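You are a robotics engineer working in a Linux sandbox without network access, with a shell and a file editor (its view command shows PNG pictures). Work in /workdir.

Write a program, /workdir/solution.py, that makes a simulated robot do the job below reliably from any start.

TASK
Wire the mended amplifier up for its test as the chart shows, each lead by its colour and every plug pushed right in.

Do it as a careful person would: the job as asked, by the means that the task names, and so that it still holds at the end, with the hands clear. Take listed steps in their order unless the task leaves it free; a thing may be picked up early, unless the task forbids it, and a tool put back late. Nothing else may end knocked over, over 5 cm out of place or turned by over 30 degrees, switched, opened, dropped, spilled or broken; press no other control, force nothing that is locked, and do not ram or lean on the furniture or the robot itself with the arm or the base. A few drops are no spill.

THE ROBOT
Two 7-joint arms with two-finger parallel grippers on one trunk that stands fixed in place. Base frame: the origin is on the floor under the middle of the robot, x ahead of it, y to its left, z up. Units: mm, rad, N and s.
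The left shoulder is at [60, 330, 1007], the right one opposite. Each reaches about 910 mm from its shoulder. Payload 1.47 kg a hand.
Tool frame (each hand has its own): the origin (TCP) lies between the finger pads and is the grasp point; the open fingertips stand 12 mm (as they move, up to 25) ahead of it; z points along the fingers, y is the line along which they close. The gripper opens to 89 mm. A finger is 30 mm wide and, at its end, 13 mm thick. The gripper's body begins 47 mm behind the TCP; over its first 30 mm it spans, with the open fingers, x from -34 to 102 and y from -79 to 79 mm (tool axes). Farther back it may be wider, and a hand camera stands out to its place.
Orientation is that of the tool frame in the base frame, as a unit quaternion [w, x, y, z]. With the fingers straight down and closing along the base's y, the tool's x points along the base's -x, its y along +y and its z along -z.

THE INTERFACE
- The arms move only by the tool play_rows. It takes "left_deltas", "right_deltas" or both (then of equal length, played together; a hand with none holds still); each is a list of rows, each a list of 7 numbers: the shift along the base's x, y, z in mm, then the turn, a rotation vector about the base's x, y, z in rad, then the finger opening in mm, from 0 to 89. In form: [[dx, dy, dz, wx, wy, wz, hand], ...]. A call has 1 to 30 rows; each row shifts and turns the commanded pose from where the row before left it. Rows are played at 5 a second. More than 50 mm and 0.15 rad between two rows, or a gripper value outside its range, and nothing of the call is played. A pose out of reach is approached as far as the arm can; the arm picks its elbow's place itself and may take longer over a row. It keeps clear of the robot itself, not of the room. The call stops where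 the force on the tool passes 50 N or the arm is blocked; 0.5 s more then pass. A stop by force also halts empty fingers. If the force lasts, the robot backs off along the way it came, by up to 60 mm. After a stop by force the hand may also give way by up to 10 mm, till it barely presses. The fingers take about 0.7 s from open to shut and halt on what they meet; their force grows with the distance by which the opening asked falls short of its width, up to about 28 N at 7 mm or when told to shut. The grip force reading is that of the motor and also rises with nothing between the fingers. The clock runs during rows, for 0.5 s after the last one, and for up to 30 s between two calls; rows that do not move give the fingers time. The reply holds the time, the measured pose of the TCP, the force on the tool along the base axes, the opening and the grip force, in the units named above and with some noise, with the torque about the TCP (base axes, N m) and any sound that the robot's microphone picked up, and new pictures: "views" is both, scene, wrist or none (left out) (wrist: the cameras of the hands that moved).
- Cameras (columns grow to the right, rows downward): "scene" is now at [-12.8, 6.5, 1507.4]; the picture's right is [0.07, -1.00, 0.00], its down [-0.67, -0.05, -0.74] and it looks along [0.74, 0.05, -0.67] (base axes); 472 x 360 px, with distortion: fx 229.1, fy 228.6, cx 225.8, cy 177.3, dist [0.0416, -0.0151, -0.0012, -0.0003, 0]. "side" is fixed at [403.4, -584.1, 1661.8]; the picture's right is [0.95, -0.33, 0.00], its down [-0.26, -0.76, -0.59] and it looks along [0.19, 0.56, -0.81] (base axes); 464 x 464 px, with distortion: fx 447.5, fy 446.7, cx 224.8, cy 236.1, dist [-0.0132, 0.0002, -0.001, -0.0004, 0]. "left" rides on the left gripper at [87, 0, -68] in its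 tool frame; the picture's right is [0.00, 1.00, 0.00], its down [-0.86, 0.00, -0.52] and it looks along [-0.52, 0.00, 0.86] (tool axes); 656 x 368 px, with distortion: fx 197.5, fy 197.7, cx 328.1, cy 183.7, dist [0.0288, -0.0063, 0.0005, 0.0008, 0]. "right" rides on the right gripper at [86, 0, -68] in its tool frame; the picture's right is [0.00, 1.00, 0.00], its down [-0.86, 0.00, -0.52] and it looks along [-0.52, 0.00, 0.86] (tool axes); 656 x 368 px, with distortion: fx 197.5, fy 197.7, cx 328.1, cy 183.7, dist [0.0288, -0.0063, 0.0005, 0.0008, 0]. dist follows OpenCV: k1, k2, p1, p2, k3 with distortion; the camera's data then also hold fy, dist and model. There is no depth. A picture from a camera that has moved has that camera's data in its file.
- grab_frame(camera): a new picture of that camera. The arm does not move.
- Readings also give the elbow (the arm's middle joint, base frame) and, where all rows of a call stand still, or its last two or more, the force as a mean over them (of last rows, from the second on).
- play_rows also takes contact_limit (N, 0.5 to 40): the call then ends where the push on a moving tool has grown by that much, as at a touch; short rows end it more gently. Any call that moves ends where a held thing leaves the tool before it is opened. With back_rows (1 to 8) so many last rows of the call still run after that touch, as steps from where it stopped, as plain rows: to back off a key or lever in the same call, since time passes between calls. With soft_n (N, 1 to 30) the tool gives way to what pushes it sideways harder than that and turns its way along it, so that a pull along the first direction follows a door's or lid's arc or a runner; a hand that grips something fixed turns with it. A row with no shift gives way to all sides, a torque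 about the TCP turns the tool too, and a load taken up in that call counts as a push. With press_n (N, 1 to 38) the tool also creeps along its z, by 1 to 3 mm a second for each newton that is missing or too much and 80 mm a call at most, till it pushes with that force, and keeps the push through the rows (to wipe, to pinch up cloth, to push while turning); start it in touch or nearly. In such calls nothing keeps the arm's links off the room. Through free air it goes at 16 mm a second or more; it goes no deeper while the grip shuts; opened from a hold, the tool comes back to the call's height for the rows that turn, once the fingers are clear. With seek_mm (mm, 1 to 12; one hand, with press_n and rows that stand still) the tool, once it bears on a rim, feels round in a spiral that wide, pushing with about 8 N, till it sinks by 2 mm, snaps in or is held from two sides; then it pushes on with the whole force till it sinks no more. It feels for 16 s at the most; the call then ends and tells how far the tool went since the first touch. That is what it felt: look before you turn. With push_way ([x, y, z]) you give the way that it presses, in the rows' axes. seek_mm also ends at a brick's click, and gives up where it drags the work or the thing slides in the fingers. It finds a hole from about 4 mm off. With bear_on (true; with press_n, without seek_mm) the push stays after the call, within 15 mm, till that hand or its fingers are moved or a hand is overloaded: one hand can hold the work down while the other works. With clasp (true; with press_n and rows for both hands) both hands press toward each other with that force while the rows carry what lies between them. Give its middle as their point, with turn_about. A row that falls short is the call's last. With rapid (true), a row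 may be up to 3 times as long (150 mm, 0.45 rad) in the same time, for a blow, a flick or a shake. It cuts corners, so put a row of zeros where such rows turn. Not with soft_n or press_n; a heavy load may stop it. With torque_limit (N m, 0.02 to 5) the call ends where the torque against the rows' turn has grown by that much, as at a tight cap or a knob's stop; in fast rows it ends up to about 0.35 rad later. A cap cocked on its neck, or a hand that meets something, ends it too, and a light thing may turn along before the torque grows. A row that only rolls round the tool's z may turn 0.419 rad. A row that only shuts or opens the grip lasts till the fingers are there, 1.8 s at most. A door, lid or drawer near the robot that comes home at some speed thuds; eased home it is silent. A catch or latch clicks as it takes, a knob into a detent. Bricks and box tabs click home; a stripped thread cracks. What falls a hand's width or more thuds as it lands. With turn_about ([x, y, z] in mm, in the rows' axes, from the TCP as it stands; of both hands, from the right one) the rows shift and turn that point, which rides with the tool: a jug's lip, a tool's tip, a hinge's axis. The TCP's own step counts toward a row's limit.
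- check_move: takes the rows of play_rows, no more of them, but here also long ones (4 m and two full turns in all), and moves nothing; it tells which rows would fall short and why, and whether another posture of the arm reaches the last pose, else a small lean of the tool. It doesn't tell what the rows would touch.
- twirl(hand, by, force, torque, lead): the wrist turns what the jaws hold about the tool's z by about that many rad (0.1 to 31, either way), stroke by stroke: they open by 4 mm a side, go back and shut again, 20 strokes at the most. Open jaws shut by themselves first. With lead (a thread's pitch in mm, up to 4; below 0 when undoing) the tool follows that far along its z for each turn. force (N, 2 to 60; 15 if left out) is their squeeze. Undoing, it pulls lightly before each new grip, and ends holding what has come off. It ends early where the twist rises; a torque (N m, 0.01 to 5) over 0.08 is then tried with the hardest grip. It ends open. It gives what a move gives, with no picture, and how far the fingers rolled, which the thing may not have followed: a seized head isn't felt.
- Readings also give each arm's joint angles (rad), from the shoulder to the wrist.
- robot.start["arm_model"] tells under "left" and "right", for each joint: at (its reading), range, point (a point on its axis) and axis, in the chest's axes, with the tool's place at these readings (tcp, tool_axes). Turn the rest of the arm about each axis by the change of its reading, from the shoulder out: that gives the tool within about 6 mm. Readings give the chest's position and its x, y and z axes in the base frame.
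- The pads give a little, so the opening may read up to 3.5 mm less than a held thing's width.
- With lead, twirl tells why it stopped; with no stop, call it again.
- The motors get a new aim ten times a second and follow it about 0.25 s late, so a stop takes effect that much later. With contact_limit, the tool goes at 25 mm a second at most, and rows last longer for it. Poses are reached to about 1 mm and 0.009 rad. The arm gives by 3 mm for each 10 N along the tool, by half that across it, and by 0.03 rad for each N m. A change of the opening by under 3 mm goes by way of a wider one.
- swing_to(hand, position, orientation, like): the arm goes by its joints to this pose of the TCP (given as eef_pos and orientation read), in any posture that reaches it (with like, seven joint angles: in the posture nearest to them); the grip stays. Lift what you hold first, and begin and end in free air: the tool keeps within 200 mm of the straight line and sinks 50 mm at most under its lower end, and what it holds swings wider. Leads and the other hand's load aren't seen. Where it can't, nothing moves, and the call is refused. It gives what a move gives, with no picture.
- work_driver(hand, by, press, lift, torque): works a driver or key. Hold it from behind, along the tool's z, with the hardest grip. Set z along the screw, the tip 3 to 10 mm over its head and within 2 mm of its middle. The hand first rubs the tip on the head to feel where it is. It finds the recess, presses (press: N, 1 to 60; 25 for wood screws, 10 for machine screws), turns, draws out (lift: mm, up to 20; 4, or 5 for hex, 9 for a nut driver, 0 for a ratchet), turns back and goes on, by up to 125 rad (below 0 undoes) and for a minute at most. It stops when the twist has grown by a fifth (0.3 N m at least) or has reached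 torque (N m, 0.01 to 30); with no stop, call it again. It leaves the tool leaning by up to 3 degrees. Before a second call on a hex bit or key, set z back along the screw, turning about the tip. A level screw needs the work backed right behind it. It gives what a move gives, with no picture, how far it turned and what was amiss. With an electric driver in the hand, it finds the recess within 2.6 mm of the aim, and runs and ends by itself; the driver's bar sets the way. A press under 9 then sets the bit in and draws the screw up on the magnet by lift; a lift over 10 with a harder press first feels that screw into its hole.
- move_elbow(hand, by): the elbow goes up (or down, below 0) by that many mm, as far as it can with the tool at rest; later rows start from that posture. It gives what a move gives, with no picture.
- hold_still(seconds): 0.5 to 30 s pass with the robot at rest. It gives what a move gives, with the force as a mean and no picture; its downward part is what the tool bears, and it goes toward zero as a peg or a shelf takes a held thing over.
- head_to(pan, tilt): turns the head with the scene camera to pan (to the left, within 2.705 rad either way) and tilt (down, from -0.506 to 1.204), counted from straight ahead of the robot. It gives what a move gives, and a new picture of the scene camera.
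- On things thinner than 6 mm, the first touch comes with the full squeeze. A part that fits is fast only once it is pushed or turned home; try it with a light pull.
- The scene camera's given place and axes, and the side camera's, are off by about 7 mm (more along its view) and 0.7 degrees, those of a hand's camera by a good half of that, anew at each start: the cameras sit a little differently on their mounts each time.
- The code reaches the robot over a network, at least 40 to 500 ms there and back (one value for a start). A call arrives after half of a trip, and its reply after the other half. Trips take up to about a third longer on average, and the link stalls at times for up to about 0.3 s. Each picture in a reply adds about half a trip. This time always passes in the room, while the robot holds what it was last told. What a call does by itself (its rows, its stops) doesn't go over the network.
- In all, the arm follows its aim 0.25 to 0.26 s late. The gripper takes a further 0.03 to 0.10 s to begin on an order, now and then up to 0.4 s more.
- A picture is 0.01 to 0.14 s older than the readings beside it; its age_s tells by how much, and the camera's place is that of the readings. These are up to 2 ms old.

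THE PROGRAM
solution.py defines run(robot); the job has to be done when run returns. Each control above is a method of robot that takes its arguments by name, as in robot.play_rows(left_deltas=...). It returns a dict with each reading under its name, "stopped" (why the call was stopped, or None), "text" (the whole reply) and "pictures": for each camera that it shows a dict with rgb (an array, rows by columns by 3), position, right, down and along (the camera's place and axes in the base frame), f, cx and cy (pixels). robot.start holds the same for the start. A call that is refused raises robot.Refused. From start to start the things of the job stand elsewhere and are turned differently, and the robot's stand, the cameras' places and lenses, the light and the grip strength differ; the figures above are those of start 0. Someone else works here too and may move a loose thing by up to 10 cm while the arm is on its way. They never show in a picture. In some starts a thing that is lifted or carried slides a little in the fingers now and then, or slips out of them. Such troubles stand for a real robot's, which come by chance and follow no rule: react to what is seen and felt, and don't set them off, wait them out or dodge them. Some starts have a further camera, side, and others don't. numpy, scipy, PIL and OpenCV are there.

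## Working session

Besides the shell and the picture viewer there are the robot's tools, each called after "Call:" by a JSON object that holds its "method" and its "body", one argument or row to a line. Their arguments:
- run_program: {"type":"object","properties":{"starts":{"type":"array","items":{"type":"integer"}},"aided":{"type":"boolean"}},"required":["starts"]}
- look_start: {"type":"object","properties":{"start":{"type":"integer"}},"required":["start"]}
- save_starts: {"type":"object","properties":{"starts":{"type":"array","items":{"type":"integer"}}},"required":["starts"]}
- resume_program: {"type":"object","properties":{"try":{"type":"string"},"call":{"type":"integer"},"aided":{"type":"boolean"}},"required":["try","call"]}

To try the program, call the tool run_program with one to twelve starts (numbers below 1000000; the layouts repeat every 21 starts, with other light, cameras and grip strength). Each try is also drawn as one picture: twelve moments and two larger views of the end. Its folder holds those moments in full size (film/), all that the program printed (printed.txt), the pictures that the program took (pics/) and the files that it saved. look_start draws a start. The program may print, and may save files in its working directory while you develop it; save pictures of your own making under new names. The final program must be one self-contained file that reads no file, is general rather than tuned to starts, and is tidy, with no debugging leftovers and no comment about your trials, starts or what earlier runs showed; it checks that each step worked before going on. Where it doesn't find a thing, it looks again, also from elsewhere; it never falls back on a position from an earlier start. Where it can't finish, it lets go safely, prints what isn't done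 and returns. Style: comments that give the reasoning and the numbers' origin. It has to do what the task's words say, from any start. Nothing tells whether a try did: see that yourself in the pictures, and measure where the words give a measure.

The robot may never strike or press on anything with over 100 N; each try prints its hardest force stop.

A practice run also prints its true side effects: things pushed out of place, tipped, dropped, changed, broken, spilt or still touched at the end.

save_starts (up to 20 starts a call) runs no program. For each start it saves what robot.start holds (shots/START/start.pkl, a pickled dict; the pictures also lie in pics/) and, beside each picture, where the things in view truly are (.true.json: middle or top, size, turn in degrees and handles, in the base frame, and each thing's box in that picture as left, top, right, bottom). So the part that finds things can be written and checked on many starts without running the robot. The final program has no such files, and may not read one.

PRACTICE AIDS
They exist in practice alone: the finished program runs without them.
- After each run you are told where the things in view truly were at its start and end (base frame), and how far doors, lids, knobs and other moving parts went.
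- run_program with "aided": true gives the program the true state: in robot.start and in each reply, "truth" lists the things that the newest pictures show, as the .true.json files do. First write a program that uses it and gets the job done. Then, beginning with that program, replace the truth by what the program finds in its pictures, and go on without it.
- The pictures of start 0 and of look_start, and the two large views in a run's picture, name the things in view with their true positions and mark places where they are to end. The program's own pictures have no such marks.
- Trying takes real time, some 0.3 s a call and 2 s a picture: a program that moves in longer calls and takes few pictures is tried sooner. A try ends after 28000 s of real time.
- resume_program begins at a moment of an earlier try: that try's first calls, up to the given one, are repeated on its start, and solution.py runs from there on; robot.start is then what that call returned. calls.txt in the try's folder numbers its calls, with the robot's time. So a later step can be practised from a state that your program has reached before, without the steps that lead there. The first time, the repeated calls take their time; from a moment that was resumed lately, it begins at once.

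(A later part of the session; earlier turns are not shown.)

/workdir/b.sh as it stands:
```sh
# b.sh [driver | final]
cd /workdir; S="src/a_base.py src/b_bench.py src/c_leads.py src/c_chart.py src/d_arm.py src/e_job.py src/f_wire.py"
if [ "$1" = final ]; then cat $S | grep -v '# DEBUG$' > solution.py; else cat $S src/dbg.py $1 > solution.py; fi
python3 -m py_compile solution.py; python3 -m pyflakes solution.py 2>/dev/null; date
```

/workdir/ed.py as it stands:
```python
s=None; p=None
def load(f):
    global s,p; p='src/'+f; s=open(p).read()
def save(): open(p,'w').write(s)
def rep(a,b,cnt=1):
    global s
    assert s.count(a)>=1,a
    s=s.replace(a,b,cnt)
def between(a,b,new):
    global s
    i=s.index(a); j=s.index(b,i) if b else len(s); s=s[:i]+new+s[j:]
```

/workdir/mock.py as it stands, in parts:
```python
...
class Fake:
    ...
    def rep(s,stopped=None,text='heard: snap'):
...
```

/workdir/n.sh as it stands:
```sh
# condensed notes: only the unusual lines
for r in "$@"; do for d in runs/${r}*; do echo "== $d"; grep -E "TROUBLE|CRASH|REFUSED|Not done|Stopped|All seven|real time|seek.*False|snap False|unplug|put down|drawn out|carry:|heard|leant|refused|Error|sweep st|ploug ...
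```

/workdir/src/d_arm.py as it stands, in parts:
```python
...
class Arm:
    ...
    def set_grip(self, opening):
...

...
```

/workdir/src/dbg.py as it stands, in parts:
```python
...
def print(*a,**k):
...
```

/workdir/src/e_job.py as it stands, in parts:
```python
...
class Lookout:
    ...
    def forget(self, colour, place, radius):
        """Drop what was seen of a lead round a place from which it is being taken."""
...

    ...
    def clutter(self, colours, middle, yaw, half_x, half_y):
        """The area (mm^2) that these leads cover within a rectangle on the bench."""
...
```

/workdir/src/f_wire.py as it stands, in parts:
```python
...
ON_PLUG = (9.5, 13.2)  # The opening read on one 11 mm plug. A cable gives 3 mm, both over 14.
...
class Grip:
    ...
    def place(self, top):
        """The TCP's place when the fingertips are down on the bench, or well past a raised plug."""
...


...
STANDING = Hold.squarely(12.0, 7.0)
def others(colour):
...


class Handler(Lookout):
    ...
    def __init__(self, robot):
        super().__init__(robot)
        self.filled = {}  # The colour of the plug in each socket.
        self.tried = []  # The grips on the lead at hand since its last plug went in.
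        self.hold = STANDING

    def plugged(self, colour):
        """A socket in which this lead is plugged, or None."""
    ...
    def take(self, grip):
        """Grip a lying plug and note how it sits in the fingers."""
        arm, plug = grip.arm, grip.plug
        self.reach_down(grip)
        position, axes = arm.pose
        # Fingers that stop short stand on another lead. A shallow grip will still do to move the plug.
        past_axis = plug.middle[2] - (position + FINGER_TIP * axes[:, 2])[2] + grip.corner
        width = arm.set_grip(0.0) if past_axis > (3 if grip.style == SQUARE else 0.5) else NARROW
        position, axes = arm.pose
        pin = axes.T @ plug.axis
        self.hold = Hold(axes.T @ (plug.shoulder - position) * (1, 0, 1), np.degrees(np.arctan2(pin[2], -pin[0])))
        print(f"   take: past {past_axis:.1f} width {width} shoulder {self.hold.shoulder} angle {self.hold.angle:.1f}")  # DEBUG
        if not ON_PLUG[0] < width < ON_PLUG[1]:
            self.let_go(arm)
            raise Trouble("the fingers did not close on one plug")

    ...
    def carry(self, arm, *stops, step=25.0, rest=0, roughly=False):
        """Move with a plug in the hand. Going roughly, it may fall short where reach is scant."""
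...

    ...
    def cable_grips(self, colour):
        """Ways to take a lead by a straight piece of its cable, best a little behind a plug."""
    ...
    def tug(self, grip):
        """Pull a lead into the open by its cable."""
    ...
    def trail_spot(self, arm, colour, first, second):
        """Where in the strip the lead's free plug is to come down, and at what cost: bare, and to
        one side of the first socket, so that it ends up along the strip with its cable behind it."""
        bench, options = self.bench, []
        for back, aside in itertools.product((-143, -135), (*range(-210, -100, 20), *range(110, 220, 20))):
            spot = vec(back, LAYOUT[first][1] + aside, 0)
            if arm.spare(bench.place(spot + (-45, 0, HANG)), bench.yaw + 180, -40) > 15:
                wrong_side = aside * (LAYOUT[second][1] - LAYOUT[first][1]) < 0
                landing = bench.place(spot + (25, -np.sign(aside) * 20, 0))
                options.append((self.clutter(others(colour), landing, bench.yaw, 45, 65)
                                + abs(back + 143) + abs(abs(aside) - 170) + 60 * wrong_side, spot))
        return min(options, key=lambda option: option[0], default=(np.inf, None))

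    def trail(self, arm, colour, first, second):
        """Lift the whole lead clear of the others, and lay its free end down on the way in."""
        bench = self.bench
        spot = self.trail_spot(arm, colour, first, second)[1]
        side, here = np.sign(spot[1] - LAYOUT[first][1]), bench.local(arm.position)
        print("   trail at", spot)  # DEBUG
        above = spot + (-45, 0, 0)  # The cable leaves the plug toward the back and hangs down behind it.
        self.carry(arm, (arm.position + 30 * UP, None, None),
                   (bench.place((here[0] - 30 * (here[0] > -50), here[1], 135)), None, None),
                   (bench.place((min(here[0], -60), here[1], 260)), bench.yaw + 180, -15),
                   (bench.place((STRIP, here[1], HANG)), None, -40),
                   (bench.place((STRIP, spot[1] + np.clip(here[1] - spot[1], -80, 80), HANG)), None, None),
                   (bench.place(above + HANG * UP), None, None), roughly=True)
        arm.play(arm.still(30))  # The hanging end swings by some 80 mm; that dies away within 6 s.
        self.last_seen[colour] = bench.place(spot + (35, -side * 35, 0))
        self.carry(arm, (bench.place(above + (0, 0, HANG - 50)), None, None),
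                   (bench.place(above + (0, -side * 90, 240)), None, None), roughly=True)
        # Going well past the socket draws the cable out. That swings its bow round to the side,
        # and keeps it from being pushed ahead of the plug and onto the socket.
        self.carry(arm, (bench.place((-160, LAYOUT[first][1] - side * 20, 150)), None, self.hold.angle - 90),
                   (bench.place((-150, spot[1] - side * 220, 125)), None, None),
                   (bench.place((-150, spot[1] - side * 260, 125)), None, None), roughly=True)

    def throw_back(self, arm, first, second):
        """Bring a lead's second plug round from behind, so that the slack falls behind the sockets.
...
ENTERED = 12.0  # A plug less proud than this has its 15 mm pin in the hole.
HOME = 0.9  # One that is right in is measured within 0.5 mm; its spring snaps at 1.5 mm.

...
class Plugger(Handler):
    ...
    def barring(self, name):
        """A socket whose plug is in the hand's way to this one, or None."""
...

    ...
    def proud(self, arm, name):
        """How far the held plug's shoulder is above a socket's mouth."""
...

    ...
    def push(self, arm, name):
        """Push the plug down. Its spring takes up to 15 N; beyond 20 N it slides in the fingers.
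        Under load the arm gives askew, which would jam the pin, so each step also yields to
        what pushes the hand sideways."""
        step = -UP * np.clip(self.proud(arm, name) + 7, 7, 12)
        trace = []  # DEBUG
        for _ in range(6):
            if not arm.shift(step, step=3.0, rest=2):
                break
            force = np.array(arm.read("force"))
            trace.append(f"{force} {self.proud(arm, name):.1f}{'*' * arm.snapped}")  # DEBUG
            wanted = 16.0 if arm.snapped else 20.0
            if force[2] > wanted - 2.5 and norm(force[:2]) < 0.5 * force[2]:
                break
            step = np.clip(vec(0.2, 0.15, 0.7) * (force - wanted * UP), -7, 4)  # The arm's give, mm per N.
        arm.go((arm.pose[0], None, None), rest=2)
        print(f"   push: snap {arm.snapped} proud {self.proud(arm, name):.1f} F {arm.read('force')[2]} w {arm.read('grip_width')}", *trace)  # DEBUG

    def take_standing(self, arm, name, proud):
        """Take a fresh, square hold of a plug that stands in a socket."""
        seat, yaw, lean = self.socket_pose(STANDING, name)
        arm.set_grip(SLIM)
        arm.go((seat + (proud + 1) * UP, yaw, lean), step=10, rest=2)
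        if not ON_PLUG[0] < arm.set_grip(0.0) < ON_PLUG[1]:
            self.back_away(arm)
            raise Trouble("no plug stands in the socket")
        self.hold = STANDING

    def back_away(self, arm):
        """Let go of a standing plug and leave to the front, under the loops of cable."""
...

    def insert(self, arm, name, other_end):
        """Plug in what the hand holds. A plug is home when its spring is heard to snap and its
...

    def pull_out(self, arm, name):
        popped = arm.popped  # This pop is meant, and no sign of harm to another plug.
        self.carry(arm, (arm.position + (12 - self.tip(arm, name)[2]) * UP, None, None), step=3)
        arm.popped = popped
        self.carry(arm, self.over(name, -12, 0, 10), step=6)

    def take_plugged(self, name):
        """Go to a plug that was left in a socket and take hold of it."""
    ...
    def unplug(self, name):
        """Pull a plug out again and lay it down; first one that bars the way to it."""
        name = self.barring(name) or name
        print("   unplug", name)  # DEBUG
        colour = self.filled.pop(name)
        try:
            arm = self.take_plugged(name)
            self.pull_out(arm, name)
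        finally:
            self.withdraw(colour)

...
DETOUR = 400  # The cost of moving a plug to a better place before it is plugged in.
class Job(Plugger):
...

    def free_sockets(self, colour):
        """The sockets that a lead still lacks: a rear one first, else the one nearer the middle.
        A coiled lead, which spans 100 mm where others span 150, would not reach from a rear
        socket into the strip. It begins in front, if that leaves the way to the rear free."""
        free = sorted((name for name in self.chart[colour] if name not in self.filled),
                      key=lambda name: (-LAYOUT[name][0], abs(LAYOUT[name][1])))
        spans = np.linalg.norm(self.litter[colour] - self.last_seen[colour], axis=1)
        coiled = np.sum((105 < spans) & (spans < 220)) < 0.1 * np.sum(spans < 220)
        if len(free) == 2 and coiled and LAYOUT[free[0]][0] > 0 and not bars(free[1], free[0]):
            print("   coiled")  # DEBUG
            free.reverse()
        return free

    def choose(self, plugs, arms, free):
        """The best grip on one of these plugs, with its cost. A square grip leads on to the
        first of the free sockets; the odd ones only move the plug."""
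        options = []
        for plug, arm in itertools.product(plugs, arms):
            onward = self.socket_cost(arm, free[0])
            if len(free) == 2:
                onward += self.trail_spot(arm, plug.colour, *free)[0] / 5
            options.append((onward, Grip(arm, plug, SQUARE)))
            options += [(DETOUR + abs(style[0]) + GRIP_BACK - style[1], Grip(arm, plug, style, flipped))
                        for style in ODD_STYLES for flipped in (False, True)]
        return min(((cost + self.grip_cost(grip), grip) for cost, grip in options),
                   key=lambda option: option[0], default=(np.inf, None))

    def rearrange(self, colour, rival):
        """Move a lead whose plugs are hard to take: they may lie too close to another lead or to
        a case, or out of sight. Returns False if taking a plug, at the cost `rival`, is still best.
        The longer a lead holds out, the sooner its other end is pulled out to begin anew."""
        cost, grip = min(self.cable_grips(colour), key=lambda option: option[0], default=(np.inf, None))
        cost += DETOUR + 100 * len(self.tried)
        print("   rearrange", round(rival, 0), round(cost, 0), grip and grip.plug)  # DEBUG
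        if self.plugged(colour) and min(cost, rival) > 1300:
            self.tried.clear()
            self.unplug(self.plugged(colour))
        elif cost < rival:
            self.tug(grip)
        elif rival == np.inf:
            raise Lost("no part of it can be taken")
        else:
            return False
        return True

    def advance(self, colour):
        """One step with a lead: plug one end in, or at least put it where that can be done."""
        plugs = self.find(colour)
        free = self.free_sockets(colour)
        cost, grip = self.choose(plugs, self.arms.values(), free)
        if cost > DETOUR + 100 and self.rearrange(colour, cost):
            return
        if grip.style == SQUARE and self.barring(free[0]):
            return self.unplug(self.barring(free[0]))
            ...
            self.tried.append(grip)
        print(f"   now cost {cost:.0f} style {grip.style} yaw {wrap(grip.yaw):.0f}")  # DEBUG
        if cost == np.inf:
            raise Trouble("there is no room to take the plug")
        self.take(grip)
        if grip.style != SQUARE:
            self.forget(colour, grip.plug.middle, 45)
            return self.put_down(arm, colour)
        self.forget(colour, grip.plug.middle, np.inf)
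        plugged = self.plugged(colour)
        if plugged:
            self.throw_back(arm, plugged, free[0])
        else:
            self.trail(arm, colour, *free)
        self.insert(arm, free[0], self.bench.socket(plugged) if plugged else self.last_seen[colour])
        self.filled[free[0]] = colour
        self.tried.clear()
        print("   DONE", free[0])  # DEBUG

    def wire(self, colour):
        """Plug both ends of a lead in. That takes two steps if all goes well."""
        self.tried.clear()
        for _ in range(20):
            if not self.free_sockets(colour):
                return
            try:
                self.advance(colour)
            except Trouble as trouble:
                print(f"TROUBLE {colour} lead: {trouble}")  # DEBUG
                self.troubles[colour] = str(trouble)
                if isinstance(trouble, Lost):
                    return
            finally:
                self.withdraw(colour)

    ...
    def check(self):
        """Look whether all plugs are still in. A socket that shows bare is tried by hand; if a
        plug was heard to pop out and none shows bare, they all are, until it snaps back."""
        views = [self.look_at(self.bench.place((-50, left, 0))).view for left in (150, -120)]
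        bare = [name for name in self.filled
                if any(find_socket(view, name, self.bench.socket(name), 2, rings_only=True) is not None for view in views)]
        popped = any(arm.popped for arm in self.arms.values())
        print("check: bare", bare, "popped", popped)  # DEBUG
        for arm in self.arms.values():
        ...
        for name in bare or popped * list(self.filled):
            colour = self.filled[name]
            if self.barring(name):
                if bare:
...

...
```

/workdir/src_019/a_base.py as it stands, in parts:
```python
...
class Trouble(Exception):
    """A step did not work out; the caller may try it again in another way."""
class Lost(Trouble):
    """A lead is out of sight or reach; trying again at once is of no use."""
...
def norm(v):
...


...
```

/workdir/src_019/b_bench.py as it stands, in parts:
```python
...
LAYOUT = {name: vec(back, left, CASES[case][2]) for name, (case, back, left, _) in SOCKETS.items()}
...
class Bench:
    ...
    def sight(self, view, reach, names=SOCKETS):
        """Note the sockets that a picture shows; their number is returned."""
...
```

```bash
cd /workdir && cp -r src src_021 && cat > e1.py <<'EOF'
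import ed
from ed import *
load('f_wire.py')
between('''    def free_sockets(self, colour):''','''    def choose(self''','''    def free_sockets(self, colour):
        """The sockets that a lead still lacks: a rear one first, else the one nearer the middle."""
        return sorted((name for name in self.chart[colour] if name not in self.filled),
                      key=lambda name: (-LAYOUT[name][0], abs(LAYOUT[name][1])))

''')
between('''    def rearrange(self, colour, rival):''','''    def advance(self''','''    def plug_in(self, arm, colour):
        """Bring the held plug to its socket and push it home."""
        free, plugged = self.free_sockets(colour), self.plugged(colour)
        self.forget(colour, arm.position, np.inf)
        if plugged:
            self.throw_back(arm, plugged, free[0])
        else:
            self.trail(arm, colour, *free)
        self.insert(arm, free[0], self.bench.socket(plugged) if plugged else self.last_seen[colour])
        self.filled[free[0]] = colour
        self.tried.clear()
        print("   DONE", free[0])  # DEBUG

    def rearrange(self, colour, rival):
        """Move a lead whose plugs are hard to take: they may lie too close to another lead or to
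        a case, or out of sight. Returns False if taking a plug, at the cost `rival`, is still best.
        With one end in, the surest way is to pull that out and let the other come down anew."""
        socket = self.plugged(colour)
        anew = DETOUR + 150 * len(self.landings) if socket and not self.barring(socket) else np.inf
        tugging, grip = min(self.cable_grips(colour), key=lambda option: option[0], default=(np.inf, None))
        tugging += DETOUR + 100 * len(self.tried) + 200 * bool(socket)
        print("   rearrange", round(rival, 0), "tug", round(tugging, 0), "anew", anew)  # DEBUG
        if anew < min(tugging, rival):
            del self.filled[socket]
            arm = self.take_plugged(socket)
            self.pull_out(arm, socket)
            if rival == np.inf:  # A plug that hangs over the bench's edge is drawn up from beyond that edge.
                self.carry(arm, (self.bench.place((-200, LAYOUT[socket][1], 150)), None, -45), step=15, roughly=True)
            self.plug_in(arm, colour)
        elif socket and min(tugging, rival) > 1300:
            self.unplug(socket)
        elif tugging < rival:
            self.tug(grip)
        elif rival == np.inf:
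            raise Lost("no part of it can be taken")
        else:
            return False
        return True

''')
between('''        self.forget(colour, grip.plug.middle, np.inf)
''','''    def wire(self''','''        self.plug_in(arm, colour)

''')
rep('''        self.tried.clear()
        for _ in range(20):''','''        self.tried.clear()
        self.landings.clear()
        for _ in range(20):''')
rep('''        self.hold = STANDING

    def plugged''','''        self.landings = []  # Where in the strip its free end has been laid down so far.
        self.hold = STANDING

    def plugged''')
rep('''                options.append((self.clutter(others(colour), landing, bench.yaw, 45, 65)
''','''                repeats = sum(70 if norm(old - spot) < 25 else 30 * (abs(old[1] - spot[1]) < 120) for old in self.landings)
                options.append((self.clutter(others(colour), landing, bench.yaw, 45, 65) + repeats
''')
rep('''        print("   trail at", spot)  # DEBUG
''','''        print("   trail at", spot)  # DEBUG
        self.landings.append(spot)
''')
rep("HOME = 0.9 ","HOME = 0.65 ")
rep("wanted = 16.0 if arm.snapped else 20.0","wanted = 16.0 if arm.snapped and self.proud(arm, name) < HOME / 2 else 20.0")
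save()
EOF
python3 e1.py && bash b.sh && for s in 1 2 3; do python3 mock.py $s 0.15; done
```

```text
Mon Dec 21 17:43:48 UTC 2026
5
0
7
#519    DONE speaker +
#521 check: bare ['meter COM'] popped False
#532 All seven leads are plugged in as the chart shows.
#532 real time 14
calls 474 time 14
11
0
7
#714    DONE speaker +
#716 check: bare ['generator COM', 'speaker +'] popped False
#738 All seven leads are plugged in as the chart shows.
#738 real time 19
calls 653 time 19
21
4
17
#1032    DONE amplifier IN
#1034 check: bare ['speaker +', 'amplifier GND'] popped False
#1045 Not done: the black lead is not in amplifier GND (moved).
#1045 real time 33
calls 939 time 33
```

```bash
cd /workdir && cat > e2.py <<'EOF'
from ed import *
load('f_wire.py')
rep('''        if not ON_PLUG[0] < arm.set_grip(0.0) < ON_PLUG[1]:
            self.back_away(arm)
            raise Trouble("no plug stands in the socket")
''','''        width = arm.set_grip(0.0)
        if width <= ON_PLUG[0]:
            self.filled.pop(name, None)
        if not ON_PLUG[0] < width < ON_PLUG[1]:
            self.back_away(arm)
            raise Trouble("the fingers did not close on a plug in the socket")
''')
rep('''    def pull_out(self, arm, name):
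''','''    def pull_out(self, arm, name):
        self.filled.pop(name, None)
''')
rep('''        colour = self.filled.pop(name)
        try:''','''        colour = self.filled[name]
        try:''')
rep('''            del self.filled[socket]
            arm = self.take_plugged(socket)''','''            arm = self.take_plugged(socket)''')
rep('''                self.troubles[colour] = str(trouble)
                del self.filled[name]
''','''                self.troubles[colour] = str(trouble)
                if bare:
                    self.filled.pop(name, None)
''')
save()
EOF
python3 e2.py && bash b.sh && for s in 4 5; do python3 mock.py $s 0.2; done; sed -i 's/|rearrange|/|rearrange|pop|/' n.sh
```

```text
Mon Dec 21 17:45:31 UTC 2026
17
2
13
#804    DONE generator OUT
#806 check: bare ['supply +12 V'] popped False
#817 All seven leads are plugged in as the chart shows.
#817 real time 15
calls 743 time 15
11
0
8
#611    DONE speaker +
#613 check: bare [] popped False
#613 All seven leads are plugged in as the chart shows.
#613 real time 17
calls 565 time 17
```

Call:
{"method": "run_program", "body": {
  "starts": [50,40,43,49,51,53,55,42,44,47,45,48]
}}

```text
start 50: the program ran to its end; ended at 5296 s after 2340 calls; force stops 3, the hardest at 60 N; side effects: rig yellow lead a on the floor; rig yellow lead b on the floor; picture: runs/022_start50/film.png
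truly, at the start (base frame, mm): red test lead middle [587.0, -76.0, 751.0]; red plug middle [617.0, -26.0, 748.0], turned 176.0 degrees; red plug middle [565.0, -23.0, 748.0], turned 176.0 degrees; black test lead middle [714.0, -439.0, 745.0]; black plug middle [609.0, -403.0, 748.0], turned -96.0 degrees; black plug middle [604.0, -454.0, 748.0], turned -96.0 degrees; yellow test lead middle [577.0, -209.0, 745.0]; yellow plug middle [610.0, -104.0, 748.0], turned 176.0 degrees; yellow plug middle [558.0, -100.0, 748.0], turned 176.0 degrees; green test lead middle [819.0, 404.0, 745.0]; green plug middle [712.0, 375.0, 748.0], turned -61.0 degrees; green plug middle [737.0, 329.0, 748.0], turned -61.0 degrees; blue test lead middle [588.0, 330.0, 745.0]; blue plug middle [542.0, 229.0, 748.0], turned -11.0 degrees; blue plug middle [593.0, 220.0, 748.0], turned -11.0 degrees; white test lead middle [753.0, 534.0, 745.0]
truly, at the end (base frame, mm): red test lead middle [711.0, 119.0, 827.0]; red plug middle [715.0, 55.0, 790.0], turned -22.0 degrees; red plug middle [670.0, 145.0, 804.0], turned 78.0 degrees; black test lead middle [692.0, 82.0, 844.0]; black plug middle [670.0, 115.0, 804.0], turned 117.0 degrees; black plug middle [715.0, 25.0, 790.0], turned -88.0 degrees; yellow test lead middle [314.0, 406.0, 7.0]; yellow plug middle [194.0, 429.0, 6.0], turned 159.0 degrees; yellow plug middle [437.0, 300.0, 6.0], turned -165.0 degrees; green test lead middle [653.0, 121.0, 827.0]; green plug middle [670.0, 215.0, 796.0], turned 44.0 degrees; green plug middle [670.0, 25.0, 790.0], turned 1.0 degrees; blue test lead middle [700.0, -31.0, 806.0]; blue plug middle [715.0, -35.0, 790.0], turned -91.0 degrees; blue plug middle [670.0, -85.0, 786.0], turned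 -53.0 degrees; white test lead middle [699.0, -166.0, 825.0]

start 40: the program ran to its end; ended at 1116 s after 467 calls; force stops 0; side effects: none; picture: runs/022_start40/film.png
truly, at the start (base frame, mm): red test lead middle [578.0, -57.0, 745.0]; red plug middle [593.0, 46.0, 748.0], turned -147.0 degrees; red plug middle [550.0, 18.0, 748.0], turned -147.0 degrees; black test lead middle [720.0, -520.0, 745.0]; black plug middle [649.0, -435.0, 748.0], turned -126.0 degrees; black plug middle [618.0, -477.0, 748.0], turned -126.0 degrees; yellow test lead middle [561.0, -220.0, 745.0]; yellow plug middle [599.0, -116.0, 748.0], turned 174.0 degrees; yellow plug middle [547.0, -111.0, 748.0], turned 174.0 degrees; green test lead middle [857.0, 369.0, 745.0]; green plug middle [746.0, 374.0, 748.0], turned -79.0 degrees; green plug middle [756.0, 323.0, 748.0], turned -79.0 degrees; blue test lead middle [584.0, 323.0, 745.0]; blue plug middle [534.0, 225.0, 748.0], turned -13.0 degrees; blue plug middle [584.0, 213.0, 748.0], turned -13.0 degrees; white test lead middle [675.0, 466.0, 745.0]
truly, at the end (base frame, mm): red test lead middle [729.0, 78.0, 832.0]; red plug middle [670.0, 145.0, 804.0], turned -156.0 degrees; red plug middle [715.0, 55.0, 790.0], turned -89.0 degrees; black test lead middle [708.0, 69.0, 829.0]; black plug middle [670.0, 115.0, 804.0], turned 92.0 degrees; black plug middle [715.0, 25.0, 790.0], turned -91.0 degrees; yellow test lead middle [690.0, 136.0, 827.0]; yellow plug middle [670.0, 245.0, 796.0], turned 88.0 degrees; yellow plug middle [670.0, 55.0, 790.0], turned -90.0 degrees; green test lead middle [709.0, 119.0, 829.0]; green plug middle [670.0, 25.0, 790.0], turned -87.0 degrees; green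 plug middle [670.0, 215.0, 796.0], turned -64.0 degrees; blue test lead middle [717.0, -50.0, 813.0]; blue plug middle [715.0, -35.0, 790.0], turned -90.0 degrees; blue plug middle [670.0, -85.0, 786.0], turned -56.0 degrees; white test lead middle [705.0, -171.0, 826.0]

start 43: the program ran to its end; ended at 1225 s after 469 calls; force stops 0; side effects: none; picture: runs/022_start43/film.png
truly, at the start (base frame, mm): red test lead middle [508.0, -111.0, 743.0]; red plug middle [594.0, -42.0, 748.0], turned 142.0 degrees; red plug middle [553.0, -10.0, 748.0], turned 142.0 degrees; black test lead middle [667.0, -377.0, 745.0]; black plug middle [557.0, -393.0, 748.0], turned -68.0 degrees; black plug middle [577.0, -441.0, 748.0], turned -68.0 degrees; yellow test lead middle [612.0, -247.0, 745.0]; yellow plug middle [605.0, -136.0, 748.0], turned -160.0 degrees; yellow plug middle [556.0, -153.0, 748.0], turned -160.0 degrees; green test lead middle [787.0, 362.0, 745.0]; green plug middle [676.0, 367.0, 748.0], turned -79.0 degrees; green plug middle [686.0, 316.0, 748.0], turned -79.0 degrees; blue test lead middle [513.0, 311.0, 744.0]; blue plug middle [547.0, 206.0, 748.0], turned 32.0 degrees; blue plug middle [592.0, 233.0, 748.0], turned 32.0 degrees; white test lead middle [645.0, 446.0, 745.0]
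truly, at the end (base frame, mm): red test lead middle [695.0, 74.0, 816.0]; red plug middle [670.0, 145.0, 804.0], turned -140.0 degrees; red plug middle [715.0, 55.0, 790.0], turned -91.0 degrees; black test lead middle [708.0, 72.0, 826.0]; black plug middle [715.0, 25.0, 790.0], turned -90.0 degrees; black plug middle [670.0, 115.0, 804.0], turned -86.0 degrees; yellow test lead middle [709.0, 140.0, 821.0]; yellow plug middle [670.0, 245.0, 796.0], turned 132.0 degrees; yellow plug middle [670.0, 55.0, 790.0], turned -91.0 degrees; green test lead middle [709.0, 101.0, 853.0]; green plug middle [670.0, 25.0, 790.0], turned -89.0 degrees; green plug middle [670.0, 215.0, 796.0], turned -156.0 degrees; blue test lead middle [723.0, -19.0, 834.0]; blue plug middle [715.0, -35.0, 790.0], turned -90.0 degrees; blue plug middle [670.0, -85.0, 786.0], turned 125.0 degrees; white test lead middle [717.0, -163.0, 828.0]

start 49: the program ran to its end; ended at 1170 s after 490 calls; force stops 0; side effects: none; picture: runs/022_start49/film.png
truly, at the start (base frame, mm): red test lead middle [545.0, -105.0, 745.0]; red plug middle [586.0, -3.0, 748.0], turned 172.0 degrees; red plug middle [535.0, 5.0, 748.0], turned 172.0 degrees; black test lead middle [668.0, -360.0, 745.0]; black plug middle [567.0, -314.0, 748.0], turned -102.0 degrees; black plug middle [557.0, -365.0, 748.0], turned -101.0 degrees; yellow test lead middle [574.0, -234.0, 745.0]; yellow plug middle [583.0, -124.0, 748.0], turned -171.0 degrees; yellow plug middle [532.0, -132.0, 748.0], turned -171.0 degrees; green test lead middle [747.0, 318.0, 745.0]; green plug middle [647.0, 364.0, 748.0], turned -101.0 degrees; green plug middle [636.0, 313.0, 748.0], turned -101.0 degrees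; blue test lead middle [526.0, 230.0, 744.0]; blue plug middle [564.0, 127.0, 748.0], turned 34.0 degrees; blue plug middle [607.0, 155.0, 748.0], turned 34.0 degrees; white test lead middle [661.0, 371.0, 745.0]
truly, at the end (base frame, mm): red test lead middle [703.0, 89.0, 822.0]; red plug middle [670.0, 145.0, 804.0], turned -112.0 degrees; red plug middle [715.0, 55.0, 790.0], turned -89.0 degrees; black test lead middle [701.0, 70.0, 823.0]; black plug middle [670.0, 115.0, 804.0], turned 132.0 degrees; black plug middle [715.0, 25.0, 790.0], turned -90.0 degrees; yellow test lead middle [708.0, 137.0, 825.0]; yellow plug middle [670.0, 245.0, 796.0], turned 137.0 degrees; yellow plug middle [670.0, 55.0, 790.0], turned -89.0 degrees; green test lead middle [704.0, 119.0, 826.0]; green plug middle [670.0, 215.0, 796.0], turned 108.0 degrees; green plug middle [670.0, 25.0, 790.0], turned -87.0 degrees; blue test lead middle [720.0, -17.0, 832.0]; blue plug middle [715.0, -35.0, 790.0], turned -88.0 degrees; blue plug middle [670.0, -85.0, 786.0], turned 92.0 degrees; white test lead middle [696.0, -170.0, 825.0]

start 51: the program ran to its end; ended at 984 s after 450 calls; force stops 0; side effects: none; picture: runs/022_start51/film.png
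truly, at the start (base frame, mm): red test lead middle [522.0, -56.0, 744.0]; red plug middle [578.0, 39.0, 748.0], turned 163.0 degrees; red plug middle [529.0, 54.0, 748.0], turned 163.0 degrees; black test lead middle [725.0, -388.0, 745.0]; black plug middle [611.0, -393.0, 748.0], turned -61.0 degrees; black plug middle [636.0, -439.0, 748.0], turned -61.0 degrees; yellow test lead middle [607.0, -239.0, 745.0]; yellow plug middle [590.0, -130.0, 748.0], turned -158.0 degrees; yellow plug middle [542.0, -149.0, 748.0], turned -158.0 degrees; green test lead middle [762.0, 353.0, 745.0]; green plug middle [652.0, 353.0, 748.0], turned -76.0 degrees; green plug middle [664.0, 303.0, 748.0], turned -76.0 degrees; blue test lead middle [607.0, 287.0, 745.0]; blue plug middle [570.0, 183.0, 748.0], turned -6.0 degrees; blue plug middle [622.0, 177.0, 748.0], turned -6.0 degrees; white test lead middle [728.0, 484.0, 745.0]
truly, at the end (base frame, mm): red test lead middle [698.0, 82.0, 821.0]; red plug middle [715.0, 55.0, 790.0], turned -90.0 degrees; red plug middle [670.0, 145.0, 804.0], turned 86.0 degrees; black test lead middle [719.0, 80.0, 834.0]; black plug middle [670.0, 115.0, 804.0], turned 114.0 degrees; black plug middle [715.0, 25.0, 790.0], turned -90.0 degrees; yellow test lead middle [697.0, 136.0, 828.0]; yellow plug middle [670.0, 245.0, 796.0], turned 136.0 degrees; yellow plug middle [670.0, 55.0, 790.0], turned -90.0 degrees; green test lead middle [710.0, 114.0, 827.0]; green plug middle [670.0, 25.0, 790.0], turned -90.0 degrees; green plug middle [670.0, 215.0, 796.0], turned -58.0 degrees; blue test lead middle [714.0, -20.0, 836.0]; blue plug middle [715.0, -35.0, 790.0], turned -90.0 degrees; blue plug middle [670.0, -85.0, 786.0],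 turned 58.0 degrees; white test lead middle [700.0, -169.0, 823.0]

start 53: the program ran to its end; ended at 1143 s after 473 calls; force stops 0; side effects: none; picture: runs/022_start53/film.png
truly, at the start (base frame, mm): red test lead middle [555.0, -76.0, 745.0]; red plug middle [581.0, 29.0, 748.0], turned 175.0 degrees; red plug middle [530.0, 33.0, 748.0], turned 175.0 degrees; black test lead middle [783.0, -442.0, 745.0]; black plug middle [678.0, -407.0, 748.0], turned -95.0 degrees; black plug middle [674.0, -459.0, 748.0], turned -95.0 degrees; yellow test lead middle [516.0, -249.0, 744.0]; yellow plug middle [582.0, -161.0, 748.0], turned 157.0 degrees; yellow plug middle [534.0, -140.0, 748.0], turned 157.0 degrees; green test lead middle [763.0, 313.0, 745.0]; green plug middle [672.0, 375.0, 748.0], turned -111.0 degrees; green plug middle [654.0, 327.0, 748.0], turned -111.0 degrees; blue test lead middle [610.0, 223.0, 745.0]; blue plug middle [561.0, 126.0, 748.0], turned -16.0 degrees; blue plug middle [611.0, 111.0, 748.0], turned -16.0 degrees; white test lead middle [669.0, 483.0, 745.0]
truly, at the end (base frame, mm): red test lead middle [673.0, 73.0, 813.0]; red plug middle [670.0, 145.0, 804.0], turned -138.0 degrees; red plug middle [715.0, 55.0, 790.0], turned -94.0 degrees; black test lead middle [706.0, 58.0, 826.0]; black plug middle [715.0, 25.0, 790.0], turned -90.0 degrees; black plug middle [670.0, 115.0, 804.0], turned -87.0 degrees; yellow test lead middle [706.0, 131.0, 823.0]; yellow plug middle [670.0, 55.0, 790.0], turned -89.0 degrees; yellow plug middle [670.0, 245.0, 796.0], turned -89.0 degrees; green test lead middle [700.0, 110.0, 827.0]; green plug middle [670.0, 25.0, 790.0], turned -88.0 degrees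; green plug middle [670.0, 215.0, 796.0], turned -45.0 degrees; blue test lead middle [744.0, -52.0, 817.0]; blue plug middle [715.0, -35.0, 790.0], turned -89.0 degrees; blue plug middle [670.0, -85.0, 786.0], turned -38.0 degrees; white test lead middle [706.0, -166.0, 830.0]

start 55: the program ran to its end; ended at 1158 s after 468 calls; force stops 0; side effects: none; picture: runs/022_start55/film.png
truly, at the start (base frame, mm): red test lead middle [594.0, -38.0, 745.0]; red plug middle [580.0, 71.0, 748.0], turned -159.0 degrees; red plug middle [532.0, 53.0, 748.0], turned -159.0 degrees; black test lead middle [779.0, -448.0, 745.0]; black plug middle [677.0, -406.0, 748.0], turned -99.0 degrees; black plug middle [669.0, -457.0, 748.0], turned -99.0 degrees; yellow test lead middle [540.0, -237.0, 745.0]; yellow plug middle [618.0, -160.0, 748.0], turned 148.0 degrees; yellow plug middle [574.0, -132.0, 748.0], turned 148.0 degrees; green test lead middle [858.0, 323.0, 745.0]; green plug middle [760.0, 375.0, 748.0], turned -105.0 degrees; green plug middle [747.0, 325.0, 748.0], turned -105.0 degrees; blue test lead middle [562.0, 281.0, 745.0]; blue plug middle [537.0, 173.0, 748.0], turned 1.0 degrees; blue plug middle [589.0, 174.0, 748.0], turned 1.0 degrees; white test lead middle [773.0, 422.0, 745.0]
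truly, at the end (base frame, mm): red test lead middle [700.0, 83.0, 819.0]; red plug middle [670.0, 145.0, 804.0], turned -94.0 degrees; red plug middle [715.0, 55.0, 790.0], turned -91.0 degrees; black test lead middle [701.0, 68.0, 825.0]; black plug middle [670.0, 115.0, 804.0], turned 89.0 degrees; black plug middle [715.0, 25.0, 790.0], turned -90.0 degrees; yellow test lead middle [710.0, 140.0, 822.0]; yellow plug middle [670.0, 245.0, 796.0], turned 134.0 degrees; yellow plug middle [670.0, 55.0, 790.0], turned -89.0 degrees; green test lead middle [703.0, 108.0, 827.0]; green plug middle [670.0, 215.0, 796.0], turned 86.0 degrees; green plug middle [670.0, 25.0, 790.0], turned -134.0 degrees; blue test lead middle [712.0, -17.0, 840.0]; blue plug middle [715.0, -35.0, 790.0], turned -90.0 degrees; blue plug middle [670.0, -85.0, 786.0], turned 105.0 degrees; white test lead middle [700.0, -168.0, 825.0]

start 42: the program ran to its end; ended at 1036 s after 444 calls; force stops 0; side effects: none; picture: runs/022_start42/film.png
truly, at the start (base frame, mm): red test lead middle [598.0, -33.0, 745.0]; red plug middle [608.0, 77.0, 748.0], turned -172.0 degrees; red plug middle [557.0, 70.0, 748.0], turned -172.0 degrees; black test lead middle [790.0, -398.0, 745.0]; black plug middle [681.0, -382.0, 748.0], turned -85.0 degrees; black plug middle [685.0, -434.0, 748.0], turned -85.0 degrees; yellow test lead middle [552.0, -221.0, 745.0]; yellow plug middle [599.0, -121.0, 748.0], turned 168.0 degrees; yellow plug middle [548.0, -110.0, 748.0], turned 168.0 degrees; green test lead middle [759.0, 319.0, 745.0]; green plug middle [659.0, 366.0, 748.0], turned -102.0 degrees; green plug middle [648.0, 315.0, 748.0], turned -102.0 degrees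; blue test lead middle [602.0, 289.0, 745.0]; blue plug middle [539.0, 201.0, 748.0], turned -26.0 degrees; blue plug middle [586.0, 178.0, 748.0], turned -26.0 degrees; white test lead middle [646.0, 458.0, 745.0]
truly, at the end (base frame, mm): red test lead middle [728.0, 126.0, 827.0]; red plug middle [670.0, 145.0, 804.0], turned -93.0 degrees; red plug middle [715.0, 55.0, 790.0], turned -90.0 degrees; black test lead middle [730.0, 77.0, 835.0]; black plug middle [715.0, 25.0, 790.0], turned -92.0 degrees; black plug middle [670.0, 115.0, 804.0], turned -45.0 degrees; yellow test lead middle [713.0, 145.0, 824.0]; yellow plug middle [670.0, 245.0, 796.0], turned 98.0 degrees; yellow plug middle [670.0, 55.0, 790.0], turned -88.0 degrees; green test lead middle [709.0, 104.0, 840.0]; green plug middle [670.0, 25.0, 790.0], turned -89.0 degrees; green plug middle [670.0, 215.0, 796.0], turned -71.0 degrees; blue test lead middle [745.0, -59.0, 816.0]; blue plug middle [715.0, -35.0, 790.0], turned -90.0 degrees; blue plug middle [670.0, -85.0, 786.0], turned -46.0 degrees; white test lead middle [707.0, -172.0, 826.0]

start 44: the program ran to its end; ended at 1076 s after 471 calls; force stops 0; side effects: none; picture: runs/022_start44/film.png
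truly, at the start (base frame, mm): red test lead middle [552.0, -85.0, 745.0]; red plug middle [602.0, 13.0, 748.0], turned 167.0 degrees; red plug middle [551.0, 25.0, 748.0], turned 167.0 degrees; black test lead middle [749.0, -503.0, 745.0]; black plug middle [675.0, -420.0, 748.0], turned -125.0 degrees; black plug middle [646.0, -463.0, 748.0], turned -125.0 degrees; yellow test lead middle [583.0, -289.0, 745.0]; yellow plug middle [610.0, -182.0, 748.0], turned 179.0 degrees; yellow plug middle [559.0, -182.0, 748.0], turned 179.0 degrees; green test lead middle [757.0, 326.0, 745.0]; green plug middle [649.0, 353.0, 748.0], turned -91.0 degrees; green plug middle [649.0, 301.0, 748.0], turned -91.0 degrees; blue test lead middle [584.0, 226.0, 745.0]; blue plug middle [548.0, 122.0, 748.0], turned -6.0 degrees; blue plug middle [599.0, 117.0, 748.0], turned -6.0 degrees; white test lead middle [718.0, 445.0, 745.0]
truly, at the end (base frame, mm): red test lead middle [708.0, 73.0, 825.0]; red plug middle [670.0, 145.0, 804.0], turned 135.0 degrees; red plug middle [715.0, 55.0, 790.0], turned -90.0 degrees; black test lead middle [707.0, 72.0, 830.0]; black plug middle [670.0, 115.0, 804.0], turned 89.0 degrees; black plug middle [715.0, 25.0, 790.0], turned -90.0 degrees; yellow test lead middle [708.0, 135.0, 831.0]; yellow plug middle [670.0, 245.0, 796.0], turned 136.0 degrees; yellow plug middle [670.0, 55.0, 790.0], turned -90.0 degrees; green test lead middle [701.0, 114.0, 830.0]; green plug middle [670.0, 25.0, 790.0], turned -87.0 degrees; green plug middle [670.0, 215.0, 796.0], turned -42.0 degrees; blue test lead middle [723.0, -46.0, 816.0]; blue plug middle [715.0, -35.0, 790.0], turned -90.0 degrees; blue plug middle [670.0, -85.0, 786.0],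 turned -42.0 degrees; white test lead middle [706.0, -167.0, 829.0]

start 47: the program ran to its end; ended at 1214 s after 468 calls; force stops 0; side effects: none; picture: runs/022_start47/film.png
truly, at the start (base frame, mm): red test lead middle [589.0, -69.0, 745.0]; red plug middle [592.0, 41.0, 748.0], turned -168.0 degrees; red plug middle [541.0, 30.0, 748.0], turned -168.0 degrees; black test lead middle [648.0, -411.0, 745.0]; black plug middle [551.0, -358.0, 748.0], turned -105.0 degrees; black plug middle [537.0, -408.0, 748.0], turned -105.0 degrees; yellow test lead middle [516.0, -258.0, 744.0]; yellow plug middle [598.0, -183.0, 748.0], turned 146.0 degrees; yellow plug middle [555.0, -154.0, 748.0], turned 146.0 degrees; green test lead middle [852.0, 326.0, 745.0]; green plug middle [751.0, 372.0, 748.0], turned -101.0 degrees; green plug middle [741.0, 321.0, 748.0], turned -101.0 degrees; blue test lead middle [565.0, 303.0, 745.0]; blue plug middle [540.0, 195.0, 748.0], turned 15.0 degrees; blue plug middle [591.0, 209.0, 748.0], turned 15.0 degrees; white test lead middle [652.0, 396.0, 745.0]
truly, at the end (base frame, mm): red test lead middle [702.0, 84.0, 820.0]; red plug middle [670.0, 145.0, 804.0], turned -109.0 degrees; red plug middle [715.0, 55.0, 790.0], turned -90.0 degrees; black test lead middle [705.0, 68.0, 821.0]; black plug middle [670.0, 115.0, 804.0], turned 86.0 degrees; black plug middle [715.0, 25.0, 790.0], turned -90.0 degrees; yellow test lead middle [706.0, 144.0, 828.0]; yellow plug middle [670.0, 245.0, 796.0], turned 135.0 degrees; yellow plug middle [670.0, 55.0, 790.0], turned -88.0 degrees; green test lead middle [703.0, 105.0, 829.0]; green plug middle [670.0, 25.0, 790.0], turned -87.0 degrees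; green plug middle [670.0, 215.0, 796.0], turned -51.0 degrees; blue test lead middle [705.0, -67.0, 799.0]; blue plug middle [715.0, -35.0, 790.0], turned -90.0 degrees; blue plug middle [670.0, -85.0, 786.0], turned -77.0 degrees; white test lead middle [694.0, -160.0, 819.0]

start 45: the program ran to its end; ended at 1323 s after 606 calls; force stops 0; side effects: none; picture: runs/022_start45/film.png
truly, at the start (base frame, mm): red test lead middle [600.0, -21.0, 745.0]; red plug middle [598.0, 91.0, 748.0], turned -143.0 degrees; red plug middle [556.0, 60.0, 748.0], turned -143.0 degrees; black test lead middle [747.0, -320.0, 745.0]; black plug middle [638.0, -334.0, 748.0], turned -72.0 degrees; black plug middle [655.0, -382.0, 748.0], turned -66.0 degrees; yellow test lead middle [508.0, -171.0, 743.0]; yellow plug middle [587.0, -94.0, 748.0], turned 148.0 degrees; yellow plug middle [543.0, -66.0, 748.0], turned 148.0 degrees; green test lead middle [759.0, 396.0, 745.0]; green plug middle [648.0, 403.0, 748.0], turned -80.0 degrees; green plug middle [657.0, 352.0, 748.0], turned -80.0 degrees; blue test lead middle [523.0, 289.0, 744.0]; blue plug middle [525.0, 179.0, 748.0], turned 14.0 degrees; blue plug middle [575.0, 192.0, 748.0], turned 14.0 degrees; white test lead middle [702.0, 491.0, 745.0]
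truly, at the end (base frame, mm): red test lead middle [708.0, 142.0, 834.0]; red plug middle [670.0, 195.0, 804.0], turned -93.0 degrees; red plug middle [715.0, 105.0, 790.0], turned -94.0 degrees; black test lead middle [695.0, 122.0, 803.0]; black plug middle [670.0, 165.0, 804.0], turned 89.0 degrees; black plug middle [715.0, 75.0, 790.0], turned -90.0 degrees; yellow test lead middle [686.0, 188.0, 827.0]; yellow plug middle [670.0, 295.0, 796.0], turned 97.0 degrees; yellow plug middle [670.0, 105.0, 790.0], turned -88.0 degrees; green test lead middle [687.0, 170.0, 829.0]; green plug middle [670.0, 75.0, 790.0], turned -87.0 degrees; green plug middle [670.0, 265.0, 796.0], turned -88.0 degrees; blue test lead middle [701.0, 16.0, 825.0]; blue plug middle [670.0, -35.0, 786.0], turned 77.0 degrees; blue plug middle [715.0, 15.0, 790.0], turned -90.0 degrees; white test lead middle [670.0, -93.0, 812.0]

start 48: the program ran to its end; ended at 1070 s after 460 calls; force stops 0; side effects: none; picture: runs/022_start48/film.png
truly, at the start (base frame, mm): red test lead middle [596.0, -59.0, 745.0]; red plug middle [614.0, 50.0, 748.0], turned -176.0 degrees; red plug middle [562.0, 47.0, 748.0], turned -176.0 degrees; black test lead middle [786.0, -475.0, 745.0]; black plug middle [693.0, -416.0, 748.0], turned -109.0 degrees; black plug middle [676.0, -466.0, 748.0], turned -109.0 degrees; yellow test lead middle [585.0, -269.0, 745.0]; yellow plug middle [619.0, -164.0, 748.0], turned 176.0 degrees; yellow plug middle [568.0, -160.0, 748.0], turned 176.0 degrees; green test lead middle [852.0, 396.0, 745.0]; green plug middle [746.0, 365.0, 748.0], turned -60.0 degrees; green plug middle [772.0, 320.0, 748.0], turned -60.0 degrees;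 blue test lead middle [534.0, 285.0, 745.0]; blue plug middle [537.0, 175.0, 748.0], turned 15.0 degrees; blue plug middle [587.0, 188.0, 748.0], turned 15.0 degrees; white test lead middle [676.0, 392.0, 745.0]
truly, at the end (base frame, mm): red test lead middle [709.0, 77.0, 824.0]; red plug middle [670.0, 145.0, 804.0], turned -129.0 degrees; red plug middle [715.0, 55.0, 790.0], turned -91.0 degrees; black test lead middle [719.0, 82.0, 827.0]; black plug middle [670.0, 115.0, 804.0], turned 93.0 degrees; black plug middle [715.0, 25.0, 790.0], turned -90.0 degrees; yellow test lead middle [705.0, 131.0, 829.0]; yellow plug middle [670.0, 245.0, 796.0], turned 134.0 degrees; yellow plug middle [670.0, 55.0, 790.0], turned -90.0 degrees; green test lead middle [713.0, 109.0, 828.0]; green plug middle [670.0, 215.0, 796.0], turned 92.0 degrees; green plug middle [670.0, 25.0, 790.0], turned -90.0 degrees; blue test lead middle [718.0, -18.0, 841.0]; blue plug middle [715.0, -35.0, 790.0], turned -90.0 degrees; blue plug middle [670.0, -85.0, 786.0], turned 65.0 degrees; white test lead middle [707.0, -170.0, 827.0]
```

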